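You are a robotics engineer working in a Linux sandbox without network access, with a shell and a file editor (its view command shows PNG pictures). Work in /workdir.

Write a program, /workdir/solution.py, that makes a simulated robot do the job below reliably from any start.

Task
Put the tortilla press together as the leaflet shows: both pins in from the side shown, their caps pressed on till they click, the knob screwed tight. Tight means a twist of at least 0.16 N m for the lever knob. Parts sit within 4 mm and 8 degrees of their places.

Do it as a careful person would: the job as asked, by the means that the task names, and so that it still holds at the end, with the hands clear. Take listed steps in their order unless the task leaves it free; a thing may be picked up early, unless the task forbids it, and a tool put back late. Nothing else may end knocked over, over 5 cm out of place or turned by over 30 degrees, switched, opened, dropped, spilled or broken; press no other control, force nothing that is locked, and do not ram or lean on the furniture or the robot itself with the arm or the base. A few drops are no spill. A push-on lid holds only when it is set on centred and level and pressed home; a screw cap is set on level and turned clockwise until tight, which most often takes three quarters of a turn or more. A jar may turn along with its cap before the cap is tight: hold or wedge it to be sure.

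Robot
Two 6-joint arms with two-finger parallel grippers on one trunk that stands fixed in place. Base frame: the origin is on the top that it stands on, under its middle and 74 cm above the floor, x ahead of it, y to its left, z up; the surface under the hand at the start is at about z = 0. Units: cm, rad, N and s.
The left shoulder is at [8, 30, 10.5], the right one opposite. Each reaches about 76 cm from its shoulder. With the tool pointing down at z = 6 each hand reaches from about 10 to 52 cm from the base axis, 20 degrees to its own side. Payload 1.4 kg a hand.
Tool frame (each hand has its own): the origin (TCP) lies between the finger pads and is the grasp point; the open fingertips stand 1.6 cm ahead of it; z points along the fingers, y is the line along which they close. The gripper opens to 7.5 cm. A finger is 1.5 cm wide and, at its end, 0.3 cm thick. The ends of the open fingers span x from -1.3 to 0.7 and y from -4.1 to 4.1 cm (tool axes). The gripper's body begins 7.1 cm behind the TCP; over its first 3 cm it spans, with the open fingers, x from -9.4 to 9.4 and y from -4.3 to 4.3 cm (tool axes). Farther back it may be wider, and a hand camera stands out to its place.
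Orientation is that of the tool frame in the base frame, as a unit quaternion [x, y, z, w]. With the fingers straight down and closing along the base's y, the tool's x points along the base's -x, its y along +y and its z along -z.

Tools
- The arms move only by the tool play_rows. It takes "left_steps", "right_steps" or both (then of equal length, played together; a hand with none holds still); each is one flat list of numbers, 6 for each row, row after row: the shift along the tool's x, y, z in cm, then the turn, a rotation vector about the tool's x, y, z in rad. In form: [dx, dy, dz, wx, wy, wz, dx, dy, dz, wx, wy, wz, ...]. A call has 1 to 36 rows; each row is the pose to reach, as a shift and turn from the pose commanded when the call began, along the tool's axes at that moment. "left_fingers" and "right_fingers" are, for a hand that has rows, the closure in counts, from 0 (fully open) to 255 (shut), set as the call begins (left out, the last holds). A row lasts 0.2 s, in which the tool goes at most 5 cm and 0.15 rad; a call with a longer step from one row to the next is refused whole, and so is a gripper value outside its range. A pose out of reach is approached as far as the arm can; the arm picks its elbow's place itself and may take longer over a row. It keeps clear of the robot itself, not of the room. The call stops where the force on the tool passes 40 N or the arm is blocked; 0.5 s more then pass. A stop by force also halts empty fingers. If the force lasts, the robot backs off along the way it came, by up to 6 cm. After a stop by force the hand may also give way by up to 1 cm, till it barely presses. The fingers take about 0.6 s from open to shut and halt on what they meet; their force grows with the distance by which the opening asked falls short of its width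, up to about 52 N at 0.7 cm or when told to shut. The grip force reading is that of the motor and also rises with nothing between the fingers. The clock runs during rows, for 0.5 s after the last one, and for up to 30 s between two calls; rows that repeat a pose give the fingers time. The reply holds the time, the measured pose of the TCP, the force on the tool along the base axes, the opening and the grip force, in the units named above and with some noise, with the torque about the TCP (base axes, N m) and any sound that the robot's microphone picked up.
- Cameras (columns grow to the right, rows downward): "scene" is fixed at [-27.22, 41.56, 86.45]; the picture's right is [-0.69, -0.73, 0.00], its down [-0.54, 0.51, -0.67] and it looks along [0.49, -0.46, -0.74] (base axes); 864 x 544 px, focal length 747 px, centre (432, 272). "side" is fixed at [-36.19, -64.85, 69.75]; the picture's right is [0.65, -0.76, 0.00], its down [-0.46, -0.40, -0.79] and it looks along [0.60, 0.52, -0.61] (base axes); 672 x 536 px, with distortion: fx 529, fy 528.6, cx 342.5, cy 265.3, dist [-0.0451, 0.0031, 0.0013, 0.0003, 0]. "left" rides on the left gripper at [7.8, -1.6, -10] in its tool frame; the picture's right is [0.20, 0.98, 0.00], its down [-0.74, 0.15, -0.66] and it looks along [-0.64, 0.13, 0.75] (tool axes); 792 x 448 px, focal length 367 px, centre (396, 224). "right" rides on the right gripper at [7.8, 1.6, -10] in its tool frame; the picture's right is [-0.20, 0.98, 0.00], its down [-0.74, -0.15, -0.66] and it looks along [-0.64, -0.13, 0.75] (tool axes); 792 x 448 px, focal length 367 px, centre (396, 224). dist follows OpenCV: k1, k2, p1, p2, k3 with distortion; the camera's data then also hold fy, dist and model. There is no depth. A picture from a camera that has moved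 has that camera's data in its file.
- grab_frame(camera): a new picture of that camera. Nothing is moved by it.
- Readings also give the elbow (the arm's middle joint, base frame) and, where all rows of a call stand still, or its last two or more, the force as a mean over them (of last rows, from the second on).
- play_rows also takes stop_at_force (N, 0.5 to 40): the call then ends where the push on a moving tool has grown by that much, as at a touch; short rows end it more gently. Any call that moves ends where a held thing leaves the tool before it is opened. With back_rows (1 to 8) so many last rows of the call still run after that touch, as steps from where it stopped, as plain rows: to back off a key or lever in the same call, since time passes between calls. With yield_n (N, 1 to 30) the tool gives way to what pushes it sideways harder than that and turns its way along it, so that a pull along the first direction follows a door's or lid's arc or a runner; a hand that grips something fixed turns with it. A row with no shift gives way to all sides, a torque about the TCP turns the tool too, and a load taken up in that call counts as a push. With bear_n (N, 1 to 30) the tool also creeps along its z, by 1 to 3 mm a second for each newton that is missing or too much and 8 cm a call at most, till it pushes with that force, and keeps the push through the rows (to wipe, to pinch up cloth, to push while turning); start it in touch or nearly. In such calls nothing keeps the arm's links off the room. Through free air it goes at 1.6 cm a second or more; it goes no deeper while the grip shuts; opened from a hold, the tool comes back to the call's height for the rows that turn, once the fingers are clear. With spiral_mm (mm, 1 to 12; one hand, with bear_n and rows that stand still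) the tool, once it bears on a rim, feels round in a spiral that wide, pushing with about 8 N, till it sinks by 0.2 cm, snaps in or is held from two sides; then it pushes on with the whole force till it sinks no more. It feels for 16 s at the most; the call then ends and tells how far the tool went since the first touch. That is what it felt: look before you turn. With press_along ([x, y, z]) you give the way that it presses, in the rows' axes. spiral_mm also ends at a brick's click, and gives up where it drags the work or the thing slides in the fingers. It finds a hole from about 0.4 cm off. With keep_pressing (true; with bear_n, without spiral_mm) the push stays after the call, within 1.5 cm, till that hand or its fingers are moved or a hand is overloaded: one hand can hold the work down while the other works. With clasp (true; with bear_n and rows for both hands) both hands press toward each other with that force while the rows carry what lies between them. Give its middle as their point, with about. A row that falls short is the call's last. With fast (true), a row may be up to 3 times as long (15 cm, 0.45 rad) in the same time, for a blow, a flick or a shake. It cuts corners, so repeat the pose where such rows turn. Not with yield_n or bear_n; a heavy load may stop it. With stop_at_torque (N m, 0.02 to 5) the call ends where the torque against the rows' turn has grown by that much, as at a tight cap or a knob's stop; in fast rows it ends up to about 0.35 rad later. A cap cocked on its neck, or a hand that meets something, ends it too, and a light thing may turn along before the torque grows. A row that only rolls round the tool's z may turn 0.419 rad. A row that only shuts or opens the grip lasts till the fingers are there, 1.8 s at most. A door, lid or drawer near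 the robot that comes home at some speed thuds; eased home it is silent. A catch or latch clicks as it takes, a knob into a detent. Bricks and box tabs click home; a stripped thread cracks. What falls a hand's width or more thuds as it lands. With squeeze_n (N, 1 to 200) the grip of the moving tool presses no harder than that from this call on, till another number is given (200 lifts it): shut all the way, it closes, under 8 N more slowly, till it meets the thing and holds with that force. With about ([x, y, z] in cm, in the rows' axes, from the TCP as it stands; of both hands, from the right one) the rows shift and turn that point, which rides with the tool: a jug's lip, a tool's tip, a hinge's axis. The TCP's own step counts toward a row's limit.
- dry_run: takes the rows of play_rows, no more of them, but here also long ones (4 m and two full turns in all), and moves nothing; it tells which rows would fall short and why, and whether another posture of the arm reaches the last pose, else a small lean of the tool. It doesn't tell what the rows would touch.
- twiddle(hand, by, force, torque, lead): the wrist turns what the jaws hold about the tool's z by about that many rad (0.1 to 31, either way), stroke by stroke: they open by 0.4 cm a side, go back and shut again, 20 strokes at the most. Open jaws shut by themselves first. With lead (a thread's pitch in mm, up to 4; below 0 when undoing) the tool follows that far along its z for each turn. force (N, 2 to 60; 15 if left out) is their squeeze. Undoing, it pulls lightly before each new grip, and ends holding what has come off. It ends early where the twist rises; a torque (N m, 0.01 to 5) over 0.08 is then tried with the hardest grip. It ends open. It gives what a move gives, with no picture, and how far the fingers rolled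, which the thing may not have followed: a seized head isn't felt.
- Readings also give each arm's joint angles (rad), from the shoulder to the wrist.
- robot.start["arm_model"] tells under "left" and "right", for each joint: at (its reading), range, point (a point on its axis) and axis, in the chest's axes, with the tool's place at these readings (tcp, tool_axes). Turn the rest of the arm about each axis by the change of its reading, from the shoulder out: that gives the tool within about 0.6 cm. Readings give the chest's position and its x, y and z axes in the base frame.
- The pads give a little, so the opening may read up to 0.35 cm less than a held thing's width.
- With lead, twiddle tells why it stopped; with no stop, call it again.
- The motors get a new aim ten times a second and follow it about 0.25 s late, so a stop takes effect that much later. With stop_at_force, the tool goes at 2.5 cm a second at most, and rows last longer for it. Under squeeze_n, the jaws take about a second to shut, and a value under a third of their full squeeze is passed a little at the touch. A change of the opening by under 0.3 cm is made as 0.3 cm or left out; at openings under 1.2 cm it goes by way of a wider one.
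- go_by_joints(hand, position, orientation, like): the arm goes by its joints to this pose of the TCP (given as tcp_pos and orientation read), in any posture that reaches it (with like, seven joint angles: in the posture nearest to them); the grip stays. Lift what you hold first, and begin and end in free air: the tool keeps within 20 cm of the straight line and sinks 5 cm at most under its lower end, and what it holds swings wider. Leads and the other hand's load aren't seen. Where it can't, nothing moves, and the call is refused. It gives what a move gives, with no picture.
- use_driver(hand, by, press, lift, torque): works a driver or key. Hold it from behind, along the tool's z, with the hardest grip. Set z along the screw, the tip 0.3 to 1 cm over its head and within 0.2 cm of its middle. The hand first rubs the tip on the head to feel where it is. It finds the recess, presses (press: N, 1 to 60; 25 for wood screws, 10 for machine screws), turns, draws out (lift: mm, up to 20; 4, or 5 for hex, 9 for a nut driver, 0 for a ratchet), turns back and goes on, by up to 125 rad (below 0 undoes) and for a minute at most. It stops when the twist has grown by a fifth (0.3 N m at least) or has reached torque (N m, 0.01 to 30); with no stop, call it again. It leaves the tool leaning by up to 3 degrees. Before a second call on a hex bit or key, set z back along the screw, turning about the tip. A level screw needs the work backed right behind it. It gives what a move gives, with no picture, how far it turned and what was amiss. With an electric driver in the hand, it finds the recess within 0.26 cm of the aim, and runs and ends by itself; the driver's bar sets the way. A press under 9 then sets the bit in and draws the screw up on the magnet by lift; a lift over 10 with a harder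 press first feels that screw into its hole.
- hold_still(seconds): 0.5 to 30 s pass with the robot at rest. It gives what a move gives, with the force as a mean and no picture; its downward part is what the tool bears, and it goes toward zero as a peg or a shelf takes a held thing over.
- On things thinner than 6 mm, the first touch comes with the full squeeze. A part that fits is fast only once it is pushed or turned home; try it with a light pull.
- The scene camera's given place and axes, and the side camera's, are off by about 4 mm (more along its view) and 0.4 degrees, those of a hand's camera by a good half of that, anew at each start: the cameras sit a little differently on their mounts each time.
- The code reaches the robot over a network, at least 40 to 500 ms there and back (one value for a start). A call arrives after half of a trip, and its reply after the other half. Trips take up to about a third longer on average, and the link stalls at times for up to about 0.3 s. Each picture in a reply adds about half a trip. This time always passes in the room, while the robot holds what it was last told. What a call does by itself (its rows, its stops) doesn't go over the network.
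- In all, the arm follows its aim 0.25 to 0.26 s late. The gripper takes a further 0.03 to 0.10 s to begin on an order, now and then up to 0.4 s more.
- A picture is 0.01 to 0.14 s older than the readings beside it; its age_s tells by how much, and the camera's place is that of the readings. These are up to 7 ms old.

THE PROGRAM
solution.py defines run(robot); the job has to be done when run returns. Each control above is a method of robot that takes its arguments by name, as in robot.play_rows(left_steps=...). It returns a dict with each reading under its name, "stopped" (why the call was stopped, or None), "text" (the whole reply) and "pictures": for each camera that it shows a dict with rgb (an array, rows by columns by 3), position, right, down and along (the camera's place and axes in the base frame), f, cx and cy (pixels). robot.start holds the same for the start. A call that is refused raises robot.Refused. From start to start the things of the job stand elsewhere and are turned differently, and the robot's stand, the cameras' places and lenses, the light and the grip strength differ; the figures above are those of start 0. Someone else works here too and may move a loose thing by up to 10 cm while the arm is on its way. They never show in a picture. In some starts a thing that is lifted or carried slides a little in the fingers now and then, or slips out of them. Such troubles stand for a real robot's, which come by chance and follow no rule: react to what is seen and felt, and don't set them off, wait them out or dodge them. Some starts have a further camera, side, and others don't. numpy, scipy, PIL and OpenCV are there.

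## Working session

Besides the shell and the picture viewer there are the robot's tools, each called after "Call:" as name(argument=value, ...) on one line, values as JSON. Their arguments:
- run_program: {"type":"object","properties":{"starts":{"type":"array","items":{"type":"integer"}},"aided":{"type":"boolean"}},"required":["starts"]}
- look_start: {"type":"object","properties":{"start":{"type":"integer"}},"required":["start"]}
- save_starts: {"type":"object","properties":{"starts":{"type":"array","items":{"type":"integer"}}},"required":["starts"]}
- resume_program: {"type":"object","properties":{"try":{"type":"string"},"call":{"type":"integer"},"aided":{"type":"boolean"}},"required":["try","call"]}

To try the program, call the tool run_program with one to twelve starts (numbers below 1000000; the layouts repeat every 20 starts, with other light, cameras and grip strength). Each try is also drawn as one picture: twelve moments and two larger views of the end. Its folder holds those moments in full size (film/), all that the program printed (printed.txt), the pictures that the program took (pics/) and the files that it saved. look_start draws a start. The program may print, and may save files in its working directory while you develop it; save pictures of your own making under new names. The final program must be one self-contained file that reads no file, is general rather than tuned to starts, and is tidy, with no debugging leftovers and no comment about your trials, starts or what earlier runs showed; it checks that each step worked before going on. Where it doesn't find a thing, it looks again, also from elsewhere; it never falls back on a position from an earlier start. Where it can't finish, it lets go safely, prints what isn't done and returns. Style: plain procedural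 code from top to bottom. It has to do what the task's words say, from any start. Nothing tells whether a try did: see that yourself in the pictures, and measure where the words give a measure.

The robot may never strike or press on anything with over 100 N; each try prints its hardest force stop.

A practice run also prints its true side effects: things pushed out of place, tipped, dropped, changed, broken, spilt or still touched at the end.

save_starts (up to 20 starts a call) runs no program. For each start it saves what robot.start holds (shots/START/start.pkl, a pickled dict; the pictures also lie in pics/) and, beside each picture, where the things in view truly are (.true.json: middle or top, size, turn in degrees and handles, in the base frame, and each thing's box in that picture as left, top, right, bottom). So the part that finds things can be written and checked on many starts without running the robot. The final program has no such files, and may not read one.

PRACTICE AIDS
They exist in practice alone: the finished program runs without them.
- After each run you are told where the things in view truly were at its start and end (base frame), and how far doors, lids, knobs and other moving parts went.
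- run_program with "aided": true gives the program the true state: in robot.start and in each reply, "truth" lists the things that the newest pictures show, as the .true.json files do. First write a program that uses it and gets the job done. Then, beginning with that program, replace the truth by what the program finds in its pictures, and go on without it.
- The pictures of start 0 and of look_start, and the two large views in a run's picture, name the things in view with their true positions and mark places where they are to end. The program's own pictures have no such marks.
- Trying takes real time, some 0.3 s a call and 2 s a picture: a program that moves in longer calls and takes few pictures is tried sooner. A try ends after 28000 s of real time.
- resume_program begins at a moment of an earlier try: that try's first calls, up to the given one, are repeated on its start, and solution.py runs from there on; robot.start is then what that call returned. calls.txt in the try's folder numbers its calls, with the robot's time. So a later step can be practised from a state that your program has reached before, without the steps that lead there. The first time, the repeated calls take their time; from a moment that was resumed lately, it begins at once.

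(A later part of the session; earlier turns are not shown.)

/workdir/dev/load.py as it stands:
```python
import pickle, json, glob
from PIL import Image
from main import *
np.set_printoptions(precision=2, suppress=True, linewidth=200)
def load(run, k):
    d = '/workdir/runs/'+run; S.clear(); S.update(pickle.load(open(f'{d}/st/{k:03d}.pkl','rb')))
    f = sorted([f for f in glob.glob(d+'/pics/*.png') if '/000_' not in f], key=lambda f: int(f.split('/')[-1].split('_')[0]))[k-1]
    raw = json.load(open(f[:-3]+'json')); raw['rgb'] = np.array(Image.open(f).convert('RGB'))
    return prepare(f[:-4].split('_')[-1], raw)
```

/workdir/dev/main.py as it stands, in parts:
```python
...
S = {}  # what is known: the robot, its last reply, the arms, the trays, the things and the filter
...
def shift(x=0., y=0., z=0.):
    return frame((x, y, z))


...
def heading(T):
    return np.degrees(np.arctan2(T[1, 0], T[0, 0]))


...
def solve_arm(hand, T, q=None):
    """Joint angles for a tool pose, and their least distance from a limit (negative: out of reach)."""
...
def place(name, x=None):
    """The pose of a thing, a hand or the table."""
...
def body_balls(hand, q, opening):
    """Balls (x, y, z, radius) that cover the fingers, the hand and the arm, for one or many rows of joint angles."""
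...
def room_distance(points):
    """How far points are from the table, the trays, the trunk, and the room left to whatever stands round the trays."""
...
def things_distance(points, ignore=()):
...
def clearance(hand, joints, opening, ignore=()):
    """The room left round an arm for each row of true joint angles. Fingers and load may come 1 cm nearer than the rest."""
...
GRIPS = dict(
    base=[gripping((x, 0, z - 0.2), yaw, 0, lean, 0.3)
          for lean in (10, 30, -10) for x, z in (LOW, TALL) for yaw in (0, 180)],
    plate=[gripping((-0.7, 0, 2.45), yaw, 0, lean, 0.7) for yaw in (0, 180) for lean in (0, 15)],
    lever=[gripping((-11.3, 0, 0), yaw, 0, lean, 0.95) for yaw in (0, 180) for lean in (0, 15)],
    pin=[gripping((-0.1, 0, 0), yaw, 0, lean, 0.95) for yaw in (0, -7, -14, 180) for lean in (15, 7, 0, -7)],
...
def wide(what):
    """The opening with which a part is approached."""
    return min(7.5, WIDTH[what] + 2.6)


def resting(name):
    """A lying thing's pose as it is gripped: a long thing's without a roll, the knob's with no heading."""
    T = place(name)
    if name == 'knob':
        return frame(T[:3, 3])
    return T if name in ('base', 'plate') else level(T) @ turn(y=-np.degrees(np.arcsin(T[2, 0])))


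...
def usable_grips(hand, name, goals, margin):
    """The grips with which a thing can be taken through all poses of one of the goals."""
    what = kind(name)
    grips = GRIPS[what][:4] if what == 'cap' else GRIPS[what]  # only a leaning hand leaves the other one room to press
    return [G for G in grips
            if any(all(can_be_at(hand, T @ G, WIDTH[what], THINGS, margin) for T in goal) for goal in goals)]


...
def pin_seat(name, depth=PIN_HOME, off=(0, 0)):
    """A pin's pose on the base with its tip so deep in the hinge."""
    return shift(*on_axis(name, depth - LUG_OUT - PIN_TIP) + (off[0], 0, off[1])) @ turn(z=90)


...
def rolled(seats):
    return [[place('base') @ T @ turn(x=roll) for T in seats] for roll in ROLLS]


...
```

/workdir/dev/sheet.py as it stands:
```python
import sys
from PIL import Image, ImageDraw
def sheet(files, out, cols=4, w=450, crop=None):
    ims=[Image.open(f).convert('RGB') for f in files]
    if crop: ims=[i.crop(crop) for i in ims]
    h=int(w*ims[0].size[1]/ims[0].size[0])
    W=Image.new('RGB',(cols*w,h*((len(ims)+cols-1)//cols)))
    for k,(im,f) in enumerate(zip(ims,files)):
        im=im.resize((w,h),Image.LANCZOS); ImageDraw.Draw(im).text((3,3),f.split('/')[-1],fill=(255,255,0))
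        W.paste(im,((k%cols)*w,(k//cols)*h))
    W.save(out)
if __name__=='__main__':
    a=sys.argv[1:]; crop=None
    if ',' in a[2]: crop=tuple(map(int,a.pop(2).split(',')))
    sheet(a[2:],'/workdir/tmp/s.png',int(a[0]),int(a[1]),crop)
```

Call:
run_program(starts=[411,413,415,418,400,401,414,417])

```text
start 411: the program ran to its end; ended at 1164 s after 518 calls; force stops 0; side effects: none; picture: runs/028_start411/film.png
truly, at the start (base frame, cm): press base middle [20.4, -8.5, 3.9], turned -77.0 degrees; upper press plate middle [33.7, 20.0, 2.0], turned 16.0 degrees; press lever middle [29.4, -34.0, 1.9], turned -90.0 degrees; hinge pin middle [34.5, -45.4, 1.3], turned -101.0 degrees; hinge pin middle [40.5, -45.3, 1.3], turned -101.0 degrees; lever knob middle [14.5, -50.1, 2.3], turned -45.0 degrees; pin cap middle [19.2, 18.5, 1.3], turned 172.0 degrees; pin cap middle [19.2, 12.0, 1.3], turned 172.0 degrees; blue plate tray middle [31.2, 19.5, 0.8], turned -90.0 degrees; blue lever tray middle [29.9, -41.0, 0.8], turned -90.0 degrees; teal t-shirt middle [28.9, 48.7, 4.0], its own corners (two of the hem, then the upper outer ends) [[29.1, 40.9, 0.5], [28.9, 47.4, 0.5], [38.0, 53.5, 0.5], [21.0, 42.9, 0.5]], the middle of its top edge [30.5, 56.0, 1.6], 18% lying open; pink washing basket middle [29.2, 48.0, 3.5], turned -90.0 degrees; orange napkin middle [53.6, 48.0, 2.0], its own corners [[45.4, 53.6, 0.5], [48.0, 40.0, 0.5], [59.2, 39.1, 2.7], [62.5, 56.1, 2.2]], 31% lying open; white linen basket middle [53.9, 48.0, 2.3], turned -90.0 degrees; press leaflet middle [58.8, -10.0, 13.3], turned -90.0 degrees; yellow t-shirt middle [29.8, -68.0, 3.9], its own corners (two of the hem, then the upper outer ends) [[29.1, -72.9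, 0.6], [30.8, -68.4, 0.5], [37.9, -62.7, 0.5], [19.2, -69.7, 0.5]], the middle of its top edge [28.8, -63.8, 1.1], 18% lying open
truly, at the end (base frame, cm): press base middle [27.0, -5.6, 3.9], turned -92.0 degrees; upper press plate middle [25.5, -5.5, 4.0], turned -92.0 degrees; press lever middle [25.9, -5.5, 7.1], turned -92.0 degrees; hinge pin middle [37.3, -6.0, 6.5], turned 178.0 degrees; lever knob middle [15.1, -5.1, 9.4], turned 68.0 degrees; pin cap middle [16.8, -1.5, 3.3], turned -1.0 degrees; pin cap middle [37.4, -2.2, 6.5], turned -178.0 degrees; blue lever tray middle [30.0, -41.0, 0.8], turned -89.0 degrees; blue plate tray middle [31.2, 19.5, 0.8], turned -90.0 degrees; teal t-shirt middle [28.9, 48.7, 4.0], its own corners (two of the hem, then the upper outer ends) [[29.1, 40.9, 0.5], [28.9, 47.4, 0.5], [38.0, 53.5, 0.5], [21.0, 42.9, 0.5]], the middle of its top edge [30.5, 56.0, 1.6], 18% lying open; pink washing basket middle [29.2, 48.0, 3.5], turned -90.0 degrees; orange napkin middle [53.6, 48.0, 2.0], its own corners [[45.4, 53.6, 0.5], [48.0, 40.0, 0.5], [59.2, 39.1, 2.7], [62.5, 56.1, 2.2]], 31% lying open; white linen basket middle [53.9, 48.0, 2.3], turned -90.0 degrees; press leaflet middle [58.8, -10.0, 13.3], turned -90.0 degrees; yellow t-shirt middle [29.8, -68.0, 3.9], its own corners (two of the hem, then the upper outer ends) [[29.1, -72.9, 0.6], [30.8, -68.4, 0.5], [37.9, -62.7, 0.5], [19.2, -69.7, 0.5]], the middle of its top edge [28.8, -63.8, 1.1], 18% lying open; blue washing basket middle [29.2, -68.0, 3.5], turned -90.0 degrees
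The press is put together.

start 413: the program ran to its end; ended at 1193 s after 524 calls; force stops 0; side effects: none; picture: runs/028_start413/film.png
truly, at the start (base frame, cm): press base middle [25.2, -10.3, 3.9], turned -59.0 degrees; upper press plate middle [36.1, 16.1, 2.0], turned -80.0 degrees; press lever middle [30.4, -32.8, 1.9], turned -89.0 degrees; hinge pin middle [35.5, -44.2, 1.3], turned -101.0 degrees; hinge pin middle [41.5, -44.1, 1.3], turned -101.0 degrees; lever knob middle [21.6, -46.6, 2.3], turned -41.0 degrees; pin cap middle [19.2, 18.5, 1.3], turned 172.0 degrees; pin cap middle [19.2, 12.0, 1.3], turned 172.0 degrees; yellow t-shirt middle [29.8, -68.0, 3.9], its own corners (two of the hem, then the upper outer ends) [[29.1, -72.9, 0.6], [30.8, -68.4, 0.5], [37.9, -62.7, 0.5], [19.2, -69.7, 0.5]], the middle of its top edge [28.8, -63.8, 1.1], 18% lying open; blue washing basket middle [29.2, -68.0, 3.5], turned -90.0 degrees; blue plate tray middle [31.2, 19.5, 0.8], turned -90.0 degrees; teal t-shirt middle [28.9, 48.7, 4.0], its own corners (two of the hem, then the upper outer ends) [[29.1, 40.9, 0.5], [28.9, 47.4, 0.5], [38.0, 53.5, 0.5], [21.0, 42.9, 0.5]], the middle of its top edge [30.5, 56.0, 1.6], 18% lying open; pink washing basket middle [29.2, 48.0, 3.5], turned -90.0 degrees; orange napkin middle [53.6, 48.0, 2.0], its own corners [[45.4, 53.6, 0.5], [48.0, 40.0, 0.5], [59.2, 39.1, 2.7], [62.5, 56.1, 2.2]], 31% lying open; white linen basket middle [53.9, 48.0, 2.3], turned -90.0 degrees; blue lever tray middle [31.0, -39.8, 0.8], turned -89.0 degrees
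truly, at the end (base frame, cm): press base middle [26.9, -6.2, 3.9], turned -89.0 degrees; upper press plate middle [25.4, -6.2, 4.0], turned -89.0 degrees; press lever middle [25.7, -6.1, 7.1], turned -89.0 degrees; hinge pin middle [37.1, -6.1, 6.5], turned -179.0 degrees; hinge pin middle [16.6, -6.4, 3.3], turned -179.0 degrees; lever knob middle [14.9, -6.3, 9.4], turned 102.0 degrees; pin cap middle [16.5, -2.6, 3.3], turned -179.0 degrees; pin cap middle [37.1, -2.3, 6.6], turned -178.0 degrees; blue lever tray middle [31.0, -39.8, 0.8], turned -89.0 degrees; blue plate tray middle [31.2, 19.5, 0.8], turned -90.0 degrees; teal t-shirt middle [28.9, 48.7, 4.0], its own corners (two of the hem, then the upper outer ends) [[29.1, 40.9, 0.5], [28.9, 47.4, 0.5], [38.0, 53.5, 0.5], [21.0, 42.9, 0.5]], the middle of its top edge [30.5, 56.0, 1.6], 18% lying open; pink washing basket middle [29.2, 48.0, 3.5], turned -90.0 degrees; orange napkin middle [53.6, 48.0, 2.0], its own corners [[45.4, 53.6, 0.5], [48.0, 40.0, 0.5], [59.2, 39.1, 2.7], [62.5, 56.1, 2.2]], 31% lying open; white linen basket middle [53.9, 48.0, 2.3], turned -90.0 degrees; press leaflet middle [58.8, -10.0, 13.3], turned -90.0 degrees; yellow t-shirt middle [29.8, -68.0, 3.9], its own corners (two of the hem, then the upper outer ends) [[29.1, -72.9, 0.6], [30.8, -68.4, 0.5], [37.9, -62.7, 0.5], [19.2, -69.7, 0.5]], the middle of its top edge [28.8, -63.8, 1.1], 18% lying open
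The press is put together.

start 415: the program ran to its end; ended at 1209 s after 523 calls; force stops 0; side effects: none; picture: runs/028_start415/film.png
truly, at the start (base frame, cm): press base middle [37.6, 8.5, 3.9], turned 74.0 degrees; upper press plate middle [39.9, 42.1, 2.0], turned 178.0 degrees; press lever middle [34.8, -13.8, 1.9], turned -90.0 degrees; hinge pin middle [39.7, -25.3, 1.3], turned -102.0 degrees; hinge pin middle [45.7, -25.3, 1.3], turned -102.0 degrees; pin cap middle [24.2, 38.5, 1.3], turned 172.0 degrees; pin cap middle [24.2, 32.0, 1.3], turned 172.0 degrees; blue plate tray middle [36.2, 39.5, 0.8], turned -90.0 degrees; blue lever tray middle [35.2, -20.8, 0.8], turned -90.0 degrees; yellow t-shirt middle [34.8, -48.0, 3.9], its own corners (two of the hem, then the upper outer ends) [[34.1, -52.9, 0.6], [35.8, -48.4, 0.5], [42.9, -42.7, 0.5], [24.2, -49.7, 0.5]], the middle of its top edge [33.8, -43.8, 1.1], 18% lying open; blue washing basket middle [34.2, -48.0, 3.5], turned -90.0 degrees; green dish towel middle [58.8, -48.4, 2.2], its own corners [[67.5, -41.9, 0.5], [50.7, -39.2, 0.5], [50.3, -53.8, 0.5], [67.5, -56.2, 0.5]], 25% lying open; grey linen basket middle [58.9, -48.0, 2.3], turned -90.0 degrees; press leaflet middle [63.8, 10.0, 13.3], turned -90.0 degrees; pink washing basket middle [34.2, 68.0, 3.5], turned -90.0 degrees; teal t-shirt middle [33.9, 68.7, 4.0], its own corners (two of the hem, then the upper outer ends) [[34.1, 60.9, 0.5], [33.9, 67.4, 0.5], [43.0, 73.5, 0.5], [26.0, 62.9, 0.5]], the middle of its top edge [35.5, 76.0, 1.6], 18% lying open
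truly, at the end (base frame, cm): press base middle [28.3, 4.3, 3.9], turned -88.0 degrees; upper press plate middle [26.8, 4.3, 4.0], turned -87.0 degrees; press lever middle [27.3, 4.4, 7.1], turned -88.0 degrees; hinge pin middle [18.0, 3.9, 3.3], turned -177.0 degrees; hinge pin middle [38.6, 4.7, 6.5], turned -177.0 degrees; lever knob middle [16.5, 3.9, 9.4], turned -81.0 degrees; pin cap middle [17.9, 7.6, 3.3], turned -179.0 degrees; pin cap middle [38.5, 8.5, 6.5], turned -177.0 degrees; blue plate tray middle [36.2, 39.5, 0.8], turned -90.0 degrees; blue lever tray middle [35.2, -20.8, 0.8], turned -90.0 degrees; yellow t-shirt middle [34.8, -48.0, 3.9], its own corners (two of the hem, then the upper outer ends) [[34.1, -52.9, 0.6], [35.8, -48.4, 0.5], [42.9, -42.7, 0.5], [24.2, -49.7, 0.5]], the middle of its top edge [33.8, -43.8, 1.1], 18% lying open; blue washing basket middle [34.2, -48.0, 3.5], turned -90.0 degrees; green dish towel middle [58.8, -48.4, 2.2], its own corners [[67.5, -41.9, 0.5], [50.7, -39.2, 0.5], [50.3, -53.8, 0.5], [67.5, -56.2, 0.5]], 25% lying open; grey linen basket middle [58.9, -48.0, 2.3], turned -90.0 degrees; teal t-shirt middle [33.9, 68.7, 4.0], its own corners (two of the hem, then the upper outer ends) [[34.1, 60.9, 0.5], [33.9, 67.4, 0.5], [43.0, 73.5, 0.5], [26.0, 62.9, 0.5]], the middle of its top edge [35.5, 76.0, 1.6], 18% lying open; pink washing basket middle [34.2, 68.0, 3.5], turned -90.0 degrees
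The press is put together.

start 418: the program ran to its end; ended at 1135 s after 514 calls; force stops 0; side effects: none; picture: runs/028_start418/film.png
truly, at the start (base frame, cm): press base middle [38.4, 5.4, 3.9], turned -89.0 degrees; upper press plate middle [39.2, 29.1, 2.0], turned 98.0 degrees; press lever middle [35.0, -17.6, 1.9], turned -88.0 degrees; hinge pin middle [40.3, -28.9, 1.3], turned -100.0 degrees; hinge pin middle [46.3, -28.7, 1.3], turned -100.0 degrees; lever knob middle [20.2, -32.6, 2.3], turned -55.0 degrees; pin cap middle [24.2, 33.4, 1.3], turned 173.0 degrees; pin cap middle [24.2, 26.9, 1.3], turned 173.0 degrees; blue plate tray middle [36.2, 34.4, 0.8], turned -90.0 degrees; blue lever tray middle [35.7, -24.6, 0.8], turned -88.0 degrees; yellow t-shirt middle [34.8, -53.0, 3.9], its own corners (two of the hem, then the upper outer ends) [[34.1, -57.9, 0.6], [35.8, -53.4, 0.5], [42.9, -47.7, 0.5], [24.2, -54.7, 0.5]], the middle of its top edge [33.8, -48.8, 1.1], 18% lying open; blue washing basket middle [34.2, -53.0, 3.5], turned -90.0 degrees; green dish towel middle [58.8, -53.4, 2.2], its own corners [[67.5, -46.9, 0.5], [50.7, -44.2, 0.5], [50.3, -58.8, 0.5], [67.5, -61.2, 0.5]], 25% lying open; grey linen basket middle [58.9, -53.0, 2.3], turned -90.0 degrees; press leaflet middle [63.8, 5.0, 13.3], turned -90.0 degrees; pink washing basket middle [34.2, 63.0, 3.5], turned -90.0 degrees
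truly, at the end (base frame, cm): press base middle [28.3, 1.9, 3.9], turned -89.0 degrees; upper press plate middle [26.8, 1.9, 4.0], turned -90.0 degrees; press lever middle [27.1, 2.0, 7.1], turned -89.0 degrees; hinge pin middle [38.5, 2.1, 6.6], turned -58.0 degrees; hinge pin middle [18.0, 1.8, 3.3], turned 1.0 degrees; lever knob middle [16.3, 1.8, 9.4], turned 152.0 degrees; pin cap middle [38.5, 5.8, 6.6], turned 0.0 degrees; pin cap middle [18.0, 5.6, 3.3], turned 3.0 degrees; blue plate tray middle [36.2, 34.4, 0.8], turned -90.0 degrees; blue lever tray middle [35.7, -24.6, 0.8], turned -88.0 degrees; yellow t-shirt middle [34.8, -53.0, 3.9], its own corners (two of the hem, then the upper outer ends) [[34.1, -57.9, 0.6], [35.8, -53.4, 0.5], [42.9, -47.7, 0.5], [24.2, -54.7, 0.5]], the middle of its top edge [33.8, -48.8, 1.1], 18% lying open; blue washing basket middle [34.2, -53.0, 3.5], turned -90.0 degrees; teal t-shirt middle [33.9, 63.7, 4.0], its own corners (two of the hem, then the upper outer ends) [[34.1, 55.9, 0.5], [33.9, 62.4, 0.5], [43.0, 68.5, 0.5], [26.0, 57.9, 0.5]], the middle of its top edge [35.5, 71.0, 1.6], 18% lying open; pink washing basket middle [34.2, 63.0, 3.5], turned -90.0 degrees; green dish towel middle [58.8, -53.4, 2.2], its own corners [[67.5, -46.9, 0.5], [50.7, -44.2, 0.5], [50.3, -58.8, 0.5], [67.5, -61.2, 0.5]], 25% lying open; grey linen basket middle [58.9, -53.0, 2.3], turned -90.0 degrees
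The press is put together.

start 400: the program ran to its end; ended at 1207 s after 521 calls; force stops 0; side effects: none; picture: runs/028_start400/film.png
truly, at the start (base frame, cm): press base middle [29.6, -12.1, 3.9], turned -55.0 degrees; upper press plate middle [35.4, 24.0, 2.0], turned -144.0 degrees; press lever middle [30.3, -35.0, 1.9], turned -90.0 degrees; hinge pin middle [35.3, -46.4, 1.3], turned -101.0 degrees; hinge pin middle [41.3, -46.3, 1.3], turned -101.0 degrees; lever knob middle [15.8, -47.6, 2.3], turned 31.0 degrees; pin cap middle [19.2, 18.5, 1.3], turned 171.0 degrees; pin cap middle [19.2, 12.0, 1.3], turned 171.0 degrees; blue plate tray middle [31.2, 19.5, 0.8], turned -90.0 degrees; blue lever tray middle [30.8, -42.0, 0.8], turned -90.0 degrees; teal t-shirt middle [28.9, 48.7, 4.0], its own corners (two of the hem, then the upper outer ends) [[29.1, 40.9, 0.5], [28.9, 47.4, 0.5], [38.0, 53.5, 0.5], [21.0, 42.9, 0.5]], the middle of its top edge [30.5, 56.0, 1.6], 18% lying open; pink washing basket middle [29.2, 48.0, 3.5], turned -90.0 degrees; orange napkin middle [53.6, 48.0, 2.0], its own corners [[45.4, 53.6, 0.5], [48.0, 40.0, 0.5], [59.2, 39.1, 2.7], [62.5, 56.1, 2.2]], 31% lying open; white linen basket middle [53.9, 48.0, 2.3], turned -90.0 degrees; press leaflet middle [58.8, -10.0, 13.3], turned -90.0 degrees; yellow t-shirt middle [29.8, -68.0, 3.9], its own corners (two of the hem, then the upper outer ends) [[29.1, -72.9, 0.6], [30.8, -68.4, 0.5], [37.9, -62.7, 0.5], [19.2, -69.7, 0.5]], the middle of its top edge [28.8, -63.8, 1.1], 18% lying open
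truly, at the end (base frame, cm): press base middle [27.9, -6.1, 3.9], turned -89.0 degrees; upper press plate middle [26.3, -6.0, 4.0], turned -89.0 degrees; press lever middle [26.7, -6.2, 7.1], turned -89.0 degrees; hinge pin middle [17.6, -6.2, 3.3], turned -179.0 degrees; hinge pin middle [38.1, -6.0, 6.6], turned -177.0 degrees; lever knob middle [15.9, -6.4, 9.4], turned 167.0 degrees; pin cap middle [38.1, -2.2, 6.6], turned -1.0 degrees; pin cap middle [17.6, -2.4, 3.3], turned -180.0 degrees; blue lever tray middle [30.8, -42.0, 0.8], turned -90.0 degrees; blue plate tray middle [31.2, 19.5, 0.8], turned -90.0 degrees; teal t-shirt middle [28.9, 48.7, 4.0], its own corners (two of the hem, then the upper outer ends) [[29.1, 40.9, 0.5], [28.9, 47.4, 0.5], [38.0, 53.5, 0.5], [21.0, 42.9, 0.5]], the middle of its top edge [30.5, 56.0, 1.6], 18% lying open; pink washing basket middle [29.2, 48.0, 3.5], turned -90.0 degrees; orange napkin middle [53.6, 48.0, 2.0], its own corners [[45.4, 53.6, 0.5], [48.0, 40.0, 0.5], [59.2, 39.1, 2.7], [62.5, 56.1, 2.2]], 31% lying open; white linen basket middle [53.9, 48.0, 2.3], turned -90.0 degrees; press leaflet middle [58.8, -10.0, 13.3], turned -90.0 degrees; yellow t-shirt middle [29.8, -68.0, 3.9], its own corners (two of the hem, then the upper outer ends) [[29.1, -72.9, 0.6], [30.8, -68.4, 0.5], [37.9, -62.7, 0.5], [19.2, -69.7, 0.5]], the middle of its top edge [28.8, -63.8, 1.1], 18% lying open
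The press is put together.

start 401: the program ran to its end; ended at 1310 s after 502 calls; force stops 0; side effects: none; picture: runs/028_start401/film.png
truly, at the start (base frame, cm): press base middle [26.8, 8.5, 3.9], turned 87.0 degrees; upper press plate middle [37.1, 36.6, 2.0], turned 36.0 degrees; press lever middle [34.9, -13.2, 1.9], turned -93.0 degrees; hinge pin middle [39.3, -24.9, 1.3], turned -104.0 degrees; hinge pin middle [45.3, -25.2, 1.3], turned -104.0 degrees; lever knob middle [20.3, -28.1, 2.3], turned -108.0 degrees; pin cap middle [22.6, 38.0, 1.3], turned 178.0 degrees; pin cap middle [23.2, 31.6, 1.3], turned 178.0 degrees; blue lever tray middle [35.0, -20.2, 0.8], turned -93.0 degrees; blue plate tray middle [34.4, 40.2, 0.8], turned -85.0 degrees; yellow t-shirt middle [34.8, -48.0, 3.9], its own corners (two of the hem, then the upper outer ends) [[34.1, -52.9, 0.6], [35.8, -48.4, 0.5], [42.9, -42.7, 0.5], [24.2, -49.7, 0.5]], the middle of its top edge [33.8, -43.8, 1.1], 18% lying open; blue washing basket middle [34.2, -48.0, 3.5], turned -90.0 degrees; green dish towel middle [58.8, -48.4, 2.2], its own corners [[67.5, -41.9, 0.5], [50.7, -39.2, 0.5], [50.3, -53.8, 0.5], [67.5, -56.2, 0.5]], 25% lying open; grey linen basket middle [58.9, -48.0, 2.3], turned -90.0 degrees; press leaflet middle [63.8, 10.0, 13.3], turned -90.0 degrees; pink washing basket middle [34.2, 68.0, 3.5], turned -90.0 degrees
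truly, at the end (base frame, cm): press base middle [26.5, 5.0, 3.9], turned -83.0 degrees; upper press plate middle [25.0, 4.8, 4.0], turned -83.0 degrees; press lever middle [25.4, 5.0, 7.1], turned -83.0 degrees; hinge pin middle [16.3, 3.7, 3.3], turned 7.0 degrees; hinge pin middle [36.7, 6.1, 6.5], turned -173.0 degrees; lever knob middle [14.6, 3.7, 9.4], turned 70.0 degrees; pin cap middle [36.2, 9.8, 6.5], turned -173.0 degrees; pin cap middle [15.8, 7.4, 3.3], turned -174.0 degrees; blue plate tray middle [34.4, 40.2, 0.8], turned -85.0 degrees; blue lever tray middle [35.0, -20.2, 0.8], turned -93.0 degrees; yellow t-shirt middle [34.8, -48.0, 3.9], its own corners (two of the hem, then the upper outer ends) [[34.1, -52.9, 0.6], [35.8, -48.4, 0.5], [42.9, -42.7, 0.5], [24.2, -49.7, 0.5]], the middle of its top edge [33.8, -43.8, 1.1], 18% lying open; blue washing basket middle [34.2, -48.0, 3.5], turned -90.0 degrees; green dish towel middle [58.8, -48.4, 2.2], its own corners [[67.5, -41.9, 0.5], [50.7, -39.2, 0.5], [50.3, -53.8, 0.5], [67.5, -56.2, 0.5]], 25% lying open; grey linen basket middle [58.9, -48.0, 2.3], turned -90.0 degrees; teal t-shirt middle [33.9, 68.7, 4.0], its own corners (two of the hem, then the upper outer ends) [[34.1, 60.9, 0.5], [33.9, 67.4, 0.5], [43.0, 73.5, 0.5], [26.0, 62.9, 0.5]], the middle of its top edge [35.5, 76.0, 1.6], 18% lying open; pink washing basket middle [34.2, 68.0, 3.5], turned -90.0 degrees
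The press is put together.

start 414: the program ran to its end; ended at 1304 s after 557 calls; force stops 0; side effects: none; picture: runs/028_start414/film.png
truly, at the start (base frame, cm): press base middle [28.4, -0.8, 3.9], turned 77.0 degrees; upper press plate middle [39.4, 33.1, 2.0], turned 0.0 degrees; press lever middle [34.8, -24.8, 1.9], turned -92.0 degrees; hinge pin middle [39.2, -36.5, 1.3], turned -104.0 degrees; hinge pin middle [45.2, -36.8, 1.3], turned -104.0 degrees; lever knob middle [23.4, -41.5, 2.3], turned 88.0 degrees; pin cap middle [24.2, 28.5, 1.3], turned 171.0 degrees; pin cap middle [24.2, 22.0, 1.3], turned 171.0 degrees; blue plate tray middle [36.2, 29.5, 0.8], turned -90.0 degrees; blue lever tray middle [34.9, -31.9, 0.8], turned -92.0 degrees; yellow t-shirt middle [34.8, -58.0, 3.9], its own corners (two of the hem, then the upper outer ends) [[34.1, -62.9, 0.6], [35.8, -58.4, 0.5], [42.9, -52.7, 0.5], [24.2, -59.7, 0.5]], the middle of its top edge [33.8, -53.8, 1.1], 18% lying open; pink washing basket middle [34.2, 58.0, 3.5], turned -90.0 degrees; teal t-shirt middle [33.9, 58.7, 4.0], its own corners (two of the hem, then the upper outer ends) [[34.1, 50.9, 0.5], [33.9, 57.4, 0.5], [43.0, 63.5, 0.5], [26.0, 52.9, 0.5]], the middle of its top edge [35.5, 66.0, 1.6], 18% lying open; blue washing basket middle [34.2, -58.0, 3.5], turned -90.0 degrees; orange napkin middle [58.6, 58.0, 2.0], its own corners [[50.4, 63.6, 0.5], [53.0, 50.0, 0.5], [64.2, 49.1, 2.7], [67.5, 66.1, 2.2]], 31% lying open; white linen basket middle [58.9, 58.0, 2.3], turned -90.0 degrees
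truly, at the end (base frame, cm): press base middle [28.8, 0.1, 3.9], turned -90.0 degrees; upper press plate middle [27.3, 0.1, 4.0], turned -90.0 degrees; press lever middle [27.6, 0.2, 7.1], turned -90.0 degrees; hinge pin middle [39.1, 0.0, 6.6], turned -50.0 degrees; hinge pin middle [18.5, 0.1, 3.3], turned 0.0 degrees; lever knob middle [16.8, 0.1, 9.4], turned -127.0 degrees; pin cap middle [18.5, 3.9, 3.3], turned 0.0 degrees; pin cap middle [39.1, 3.8, 6.6], turned -1.0 degrees; blue plate tray middle [36.2, 29.5, 0.8], turned -90.0 degrees; blue lever tray middle [34.9, -31.9, 0.8], turned -92.0 degrees; yellow t-shirt middle [34.8, -58.0, 3.9], its own corners (two of the hem, then the upper outer ends) [[34.1, -62.9, 0.6], [35.8, -58.4, 0.5], [42.9, -52.7, 0.5], [24.2, -59.7, 0.5]], the middle of its top edge [33.8, -53.8, 1.1], 18% lying open; blue washing basket middle [34.2, -58.0, 3.5], turned -90.0 degrees; teal t-shirt middle [33.9, 58.7, 4.0], its own corners (two of the hem, then the upper outer ends) [[34.1, 50.9, 0.5], [33.9, 57.4, 0.5], [43.0, 63.5, 0.5], [26.0, 52.9, 0.5]], the middle of its top edge [35.5, 66.0, 1.6], 18% lying open; pink washing basket middle [34.2, 58.0, 3.5], turned -90.0 degrees; orange napkin middle [58.6, 58.0, 2.0], its own corners [[50.4, 63.6, 0.5], [53.0, 50.0, 0.5], [64.2, 49.1, 2.7], [67.5, 66.1, 2.2]], 31% lying open; white linen basket middle [58.9, 58.0, 2.3], turned -90.0 degrees
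The press is put together.

start 417: the program ran to its end; ended at 1719 s after 723 calls; force stops 0; side effects: none; picture: runs/028_start417/film.png
truly, at the start (base frame, cm): press base middle [25.0, 4.7, 3.9], turned -111.0 degrees; upper press plate middle [39.9, 36.4, 2.0], turned -90.0 degrees; press lever middle [35.7, -17.5, 1.9], turned -90.0 degrees; hinge pin middle [40.7, -29.0, 1.3], turned -102.0 degrees; hinge pin middle [46.7, -29.0, 1.3], turned -102.0 degrees; lever knob middle [27.2, -29.5, 2.3], turned -90.0 degrees; pin cap middle [23.9, 33.2, 1.3], turned 172.0 degrees; pin cap middle [23.9, 26.7, 1.3], turned 172.0 degrees; blue plate tray middle [35.9, 34.4, 0.8], turned -90.0 degrees; blue lever tray middle [36.2, -24.5, 0.8], turned -90.0 degrees; yellow t-shirt middle [34.8, -53.0, 3.9], its own corners (two of the hem, then the upper outer ends) [[34.1, -57.9, 0.6], [35.8, -53.4, 0.5], [42.9, -47.7, 0.5], [24.2, -54.7, 0.5]], the middle of its top edge [33.8, -48.8, 1.1], 18% lying open; blue washing basket middle [34.2, -53.0, 3.5], turned -90.0 degrees; green dish towel middle [58.8, -53.4, 2.2], its own corners [[67.5, -46.9, 0.5], [50.7, -44.2, 0.5], [50.3, -58.8, 0.5], [67.5, -61.2, 0.5]], 25% lying open; grey linen basket middle [58.9, -53.0, 2.3], turned -90.0 degrees; press leaflet middle [63.8, 5.0, 13.3], turned -90.0 degrees; pink washing basket middle [34.2, 63.0, 3.5], turned -90.0 degrees
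truly, at the end (base frame, cm): press base middle [27.5, 0.4, 3.9], turned -91.0 degrees; upper press plate middle [26.0, 0.5, 4.0], turned -91.0 degrees; press lever middle [26.5, 0.5, 7.1], turned -91.0 degrees; hinge pin middle [37.8, 0.1, 6.5], turned -1.0 degrees; hinge pin middle [17.2, 0.6, 3.3], turned -1.0 degrees; lever knob middle [15.6, 0.7, 9.4], turned 51.0 degrees; pin cap middle [37.9, 3.9, 6.6], turned -8.0 degrees; pin cap middle [17.2, 4.4, 3.3], turned 179.0 degrees; blue plate tray middle [35.9, 34.4, 0.8], turned -90.0 degrees; blue lever tray middle [36.2, -24.5, 0.8], turned -90.0 degrees; yellow t-shirt middle [34.8, -53.0, 3.9], its own corners (two of the hem, then the upper outer ends) [[34.1, -57.9, 0.6], [35.8, -53.4, 0.5], [42.9, -47.7, 0.5], [24.2, -54.7, 0.5]], the middle of its top edge [33.8, -48.8, 1.1], 18% lying open; blue washing basket middle [34.2, -53.0, 3.5], turned -90.0 degrees; teal t-shirt middle [33.9, 63.7, 4.0], its own corners (two of the hem, then the upper outer ends) [[34.1, 55.9, 0.5], [33.9, 62.4, 0.5], [43.0, 68.5, 0.5], [26.0, 57.9, 0.5]], the middle of its top edge [35.5, 71.0, 1.6], 18% lying open; pink washing basket middle [34.2, 63.0, 3.5], turned -90.0 degrees; green dish towel middle [58.8, -53.4, 2.2], its own corners [[67.5, -46.9, 0.5], [50.7, -44.2, 0.5], [50.3, -58.8, 0.5], [67.5, -61.2, 0.5]], 25% lying open; grey linen basket middle [58.9, -53.0, 2.3], turned -90.0 degrees
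Trouble (fit the first pin): the grip on the pin failed
Trouble (fit the first pin): the grip on the pin failed
Trouble (fit the first pin): the grip on the pin failed
Trouble (fit the first pin): the grip on the pin failed
Trouble (fit the first pin): the grip on the pin failed
Trouble (fit the first pin): the grip on the pin failed
Trouble (fit the lever): the lever slipped out of the right hand
The press is put together.
```

```bash
cd /workdir; for r in runs/028_*; do echo $r snaps $(grep -c "heard: snap" $r/log.txt) $(grep " twist " $r/log.txt | tail -1) $(grep "heard" $r/log.txt | grep -v snap | cut -c1-100); done; grep -vE " play .*head pan|KEEP|fingers (left|right)" runs/028_start417/log.txt | sed -n '/STAGE fit the first pin/,/STAGE fit the first cap/p' | cut -c1-140 | grep -v " base " | head -60
```

```text
runs/028_start400 snaps 2 490 1136s twist 113.00 0.55
runs/028_start401 snaps 2 472 1230s twist 122.50 0.52
runs/028_start411 snaps 2 487 1093s twist 128.50 0.41
runs/028_start413 snaps 2 493 1125s twist 122.50 0.42
runs/028_start414 snaps 2 529 1242s twist 122.50 0.42
runs/028_start415 snaps 2 493 1138s twist 132.00 0.38
runs/028_start417 snaps 2 681 1620s twist 134.00 0.41
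runs/028_start418 snaps 2 483 1067s twist 124.50 0.45
88 199s STAGE fit the first pin wall 357 cpu 49
94 208s  obs p34 r pin 1 0.46/0.46/0.19/0.46 new  sur 2 d 1.42 2.2 r 20 
94 208s relocate right -0.22 0 [43.74 -29.76 1.27] -105.00
97 215s  obs p35 r pin 1 0.63/0.66   sur 5 d 0.19 1.4 r 20 
99 218s  obs p36 r pin 1 0.62/0.64   sur 1 d 0.08 0.3 r 18 
106 235s  grasp right pin 1 [-0.24 -0.02 0.01] [0.19 0.01 0.01] gap 1.65 60.20
117 254s  obs p37 r pin 1 0.62/0.62   sur 0 d 0.39 2.0 r 20 
119 257s  obs p38 r pin 1 0.60/0.60   sur 1 d 0.17 0.4 r 18 
126 279s  grasp right pin 1 [0.14 0.14 0.21] [0.07 0.17 -0.08] gap 2.10 59.80
128 282s TROUBLE the grip on the pin failed
141 310s fell 0.64 [44.73 -33.42 1.01] [-0.03 0.09 1.00] 78.48
141 310s  obs p42 r pin 1 0.58/0.58   sur 0 d 0.06 0.3 r 21 
144 318s  obs p43 r pin 1 0.67/0.67   sur 1 d 0.20 0.3 r 19 
146 321s  obs p44 r pin 1 0.65/0.66   sur 4 d 0.16 0.1 r 18 
153 343s  grasp right pin 1 [0.02 0.00 -0.17] [-5.42 0.13 -0.08] gap 2.17 60.00
155 346s TROUBLE the grip on the pin failed
167 370s fell 0.66 [45.24 -33.34 0.90] [-0.01 -0.25 0.97] 78.46
167 370s  obs p48 r pin 1 0.63/0.64   sur 1 d 0.22 0.8 r 21 
170 379s  obs p49 r pin 1 0.65/0.65   sur 0 d 0.08 0.2 r 20 
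172 382s  obs p50 r pin 1 0.66/0.66   sur 0 d 0.08 0.2 r 18 
178 401s  grasp right pin 1 [-0.05 -0.04 0.08] [14.39 -0.17 -0.13] gap 2.17 59.80
180 404s TROUBLE the grip on the pin failed
192 428s fell 0.66 [45.48 -33.23 0.99] [-0.01 0.15 0.99] 77.81
192 428s  obs p54 r pin 1 0.66/0.66   sur 1 d 0.25 0.4 r 21 
195 436s  obs p55 r pin 1 0.65/0.65   sur 2 d 0.14 0.2 r 20 
197 439s  obs p56 r pin 1 0.63/0.63   sur 0 d 0.08 0.2 r 18 
204 460s  grasp right pin 1 [-0.06 -0.05 0.04] [-8.32 -0.00 1.15] gap 2.15 59.80
206 464s TROUBLE the grip on the pin failed
218 487s fell 0.64 [45.89 -33.31 0.97] [-0.02 0.18 0.98] 77.68
218 487s  obs p60 r pin 1 0.61/0.61   sur 0 d 0.01 0.1 r 22 
221 497s  obs p61 r pin 1 0.64/0.64   sur 2 d 0.17 0.3 r 20 
223 499s  obs p62 r pin 1 0.63/0.63   sur 1 d 0.07 0.2 r 18 
229 518s  grasp right pin 1 [-0.03 0.11 0.09] [-10.28 -0.11 1.41] gap 2.15 59.80
231 521s TROUBLE the grip on the pin failed
243 547s fell 0.69 [46.55 -33.28 0.95] [-0.01 -0.03 1.00] 78.14
243 547s  obs p66 r pin 1 0.64/0.64   sur 1 d 0.21 0.8 r 21 
246 559s  obs p67 r pin 1 0.65/0.64   sur 1 d 0.10 0.3 r 20 
248 562s  obs p68 r pin 1 0.63/0.63   sur 2 d 0.10 0.1 r 18 
253 578s  grasp right pin 1 [-0.06 -0.02 -0.00] [1.41 -0.14 -0.14] gap 2.17 59.90
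255 581s TROUBLE the grip on the pin failed
267 608s fell 0.67 [46.84 -33.30 1.01] [-0.02 -0.45 0.89] 77.54
267 608s  obs p72 r pin 1 0.65/0.65   sur 0 d 0.08 0.2 r 23 
270 618s  obs p73 r pin 1 0.67/0.67   sur 1 d 0.16 0.3 r 20 
272 621s  obs p74 r pin 1 0.65/0.65   sur 0 d 0.07 0.1 r 18 
278 635s  grasp right pin 1 [0.10 -0.03 0.40] [26.52 -0.11 -3.27] gap 1.60 60.10
280 637s  obs p75 r pin 1 0.71/0.71   sur 5 d 0.39 0.5 r 16 
290 661s  obs p78 l pin 1 0.60/0.63   sur 5 d 0.45 0.8 r 34 
292 668s  obs p79 l pin 1 0.48/0.49   sur 1 d 0.18 0.4 r 28 
296 683s feel [0.00 0.00] [-0.06 0.01 -0.29]
299 693s feel [0.00 0.14] [0.12 0.65 0.11]
302 699s push 0 [0.06 1.90 0.05] [-0.41 0.15 0.05]
304 704s push 0 [0.13 3.07 0.09] [-0.27 0.30 -0.12]
306 709s push 0 [0.08 4.31 0.10] [-0.20 0.18 0.03]
308 714s push 0 [-0.01 4.52 -0.04] [-2.33 0.32 -0.42]
313 723s push 1 [0.04 5.38 0.42] [-0.50 -0.08 -0.11]
319 732s  obs p86 r pin 1 0.48/0.50   sur 2 d 0.12 0.2 r 18 
320 734s STAGE fit the first cap wall 1136 cpu 147
```

```bash
cd /workdir; python3 dev/sheet.py 2 792 runs/028_start417/ov/{034,036,038,044,074,075}.jpg
```

```text
(no output)
```

View /workdir/tmp/s.png

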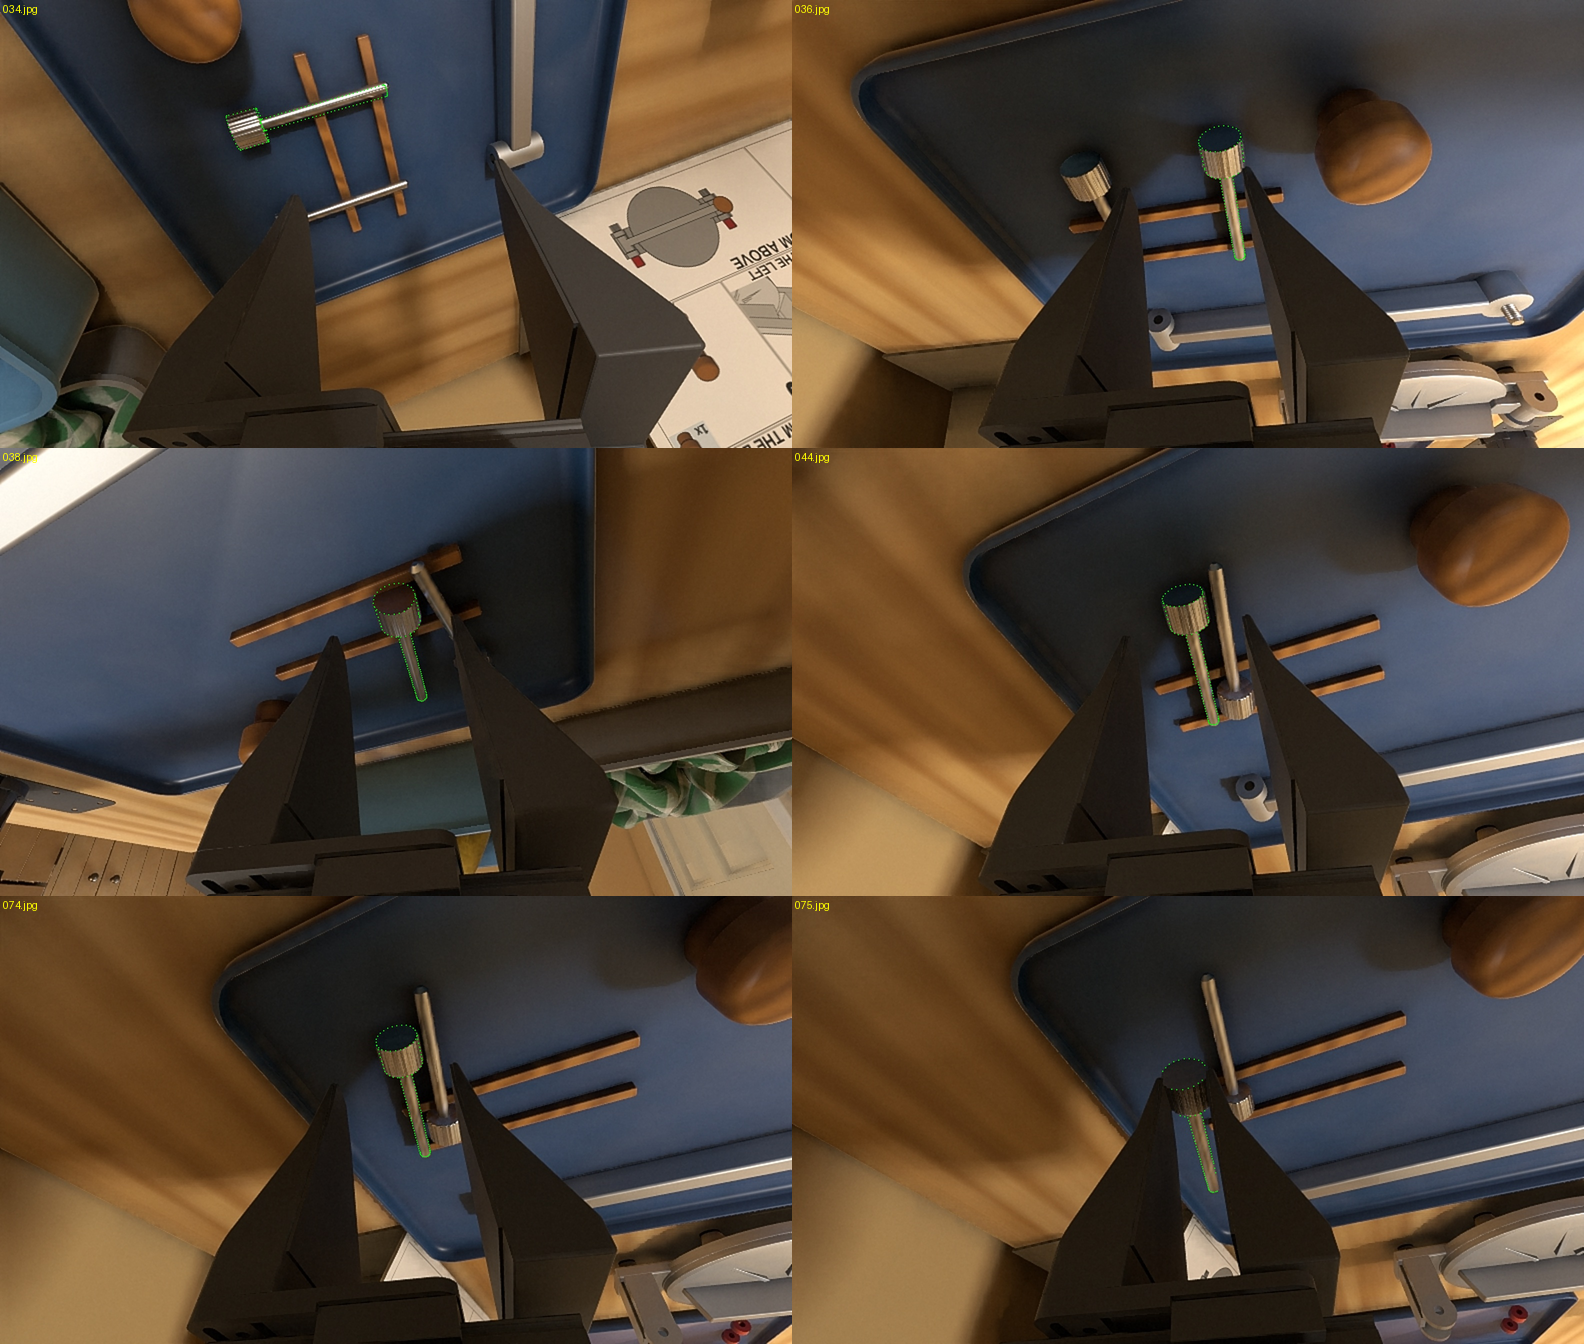

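```bash
cd /workdir/dev; cat > t_417.py <<'E'
from load import *
import main as M
pic = load('028_start417', 35)
name='pin 1'
print({n: (place(n)[:3,3], round(heading(place(n)))) for n in S['things']})
seats = [pin_seat(name, -2), pin_seat(name, 5.5)]
useful = usable_grips('right', name, rolled(seats), 0.1)
for k, G in enumerate(GRIPS['pin']):
    T = resting(name) @ G; q, m = solve_arm('right', T)
    b = body_balls('right', q, wide('pin')); dr = room_distance(b[:, :3]) - b[:, 3]; dt = things_distance(b[:, :3], [name]) - b[:, 3]
    print(k, any(G is u for u in useful), 'margin %.2f up %.2f clear %.2f' % (m, solve_arm('right', shift(z=5) @ T)[1], clearance('right', [q], wide('pin'), ('left', name))[0]), 'room', dr[:17].argmin(), dr[:17].min().round(2), 'things', dt.argmin(), dt.min().round(2))
E
OMP_NUM_THREADS=1 python3 t_417.py; cd ..; grep -h "relocate" runs/0{19,20,26,28}*/log.txt | grep -E " (left|right) -?0\.[0-9]+ 0 " | awk '{print $4, $5, $7,$8,$10}' | sort | uniq -c | sort -k2,2 -k4,4 | awk '{printf "%s; ", $0}' | tr -s ' '
```

```text
{'base': (array([26.76,  0.36,  0.04]), -2), 'plate': (array([26.76,  0.33,  2.24]), -1), 'lever': (array([ 45.65, -17.58,   1.4 ]), -1), 'knob': (array([ 34.03, -32.63,   0.39]), 2), 'pin 1': (array([ 39.63, -32.76,   1.3 ]), 88)}
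0 True margin 0.41 up 0.40 clear -0.68 room 12 -0.68 things 2 -0.51
1 True margin 0.48 up 0.42 clear 0.49 room 0 0.2 things 2 -0.51
2 True margin 0.55 up 0.43 clear 0.42 room 0 0.2 things 2 -0.58
3 True margin 0.61 up 0.44 clear 0.34 room 0 0.2 things 2 -0.66
4 True margin 0.53 up 0.43 clear -0.32 room 12 -0.32 things 2 -0.51
5 True margin 0.61 up 0.44 clear 0.48 room 0 0.2 things 2 -0.52
6 True margin 0.62 up 0.43 clear 0.42 room 0 0.2 things 2 -0.58
7 True margin 0.60 up 0.41 clear 0.39 room 0 0.2 things 2 -0.61
8 True margin 0.66 up 0.47 clear 0.20 room 0 0.2 things 2 -0.5
9 True margin 0.64 up 0.45 clear 0.48 room 0 0.2 things 2 -0.52
10 True margin 0.61 up 0.42 clear 0.42 room 0 0.2 things 2 -0.58
11 True margin 0.57 up 0.39 clear 0.55 room 0 0.2 things 2 -0.45
12 False margin 0.55 up 0.42 clear 0.48 room 1 0.21 things 3 -0.52
13 False margin 0.62 up 0.43 clear 0.43 room 1 0.2 things 3 -0.5
14 False margin 0.62 up 0.43 clear -0.48 room 14 -0.48 things 3 -0.56
15 False margin 0.61 up 0.42 clear -1.29 room 11 -1.29 things 3 -0.64
 1 left -0.24 [24.24 21.87 -90.00; 1 left -0.70 [33.88 21.25 45.00; 1 left -0.70 [37.37 31.44 -60.00; 1 left -0.70 [39.70 41.44 90.00; 1 left -0.70 [39.94 22.27 -75.00; 1 left -0.70 [42.02 23.21 0.00; 1 right -0.22 [43.74 -29.76 -105.00; 
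```

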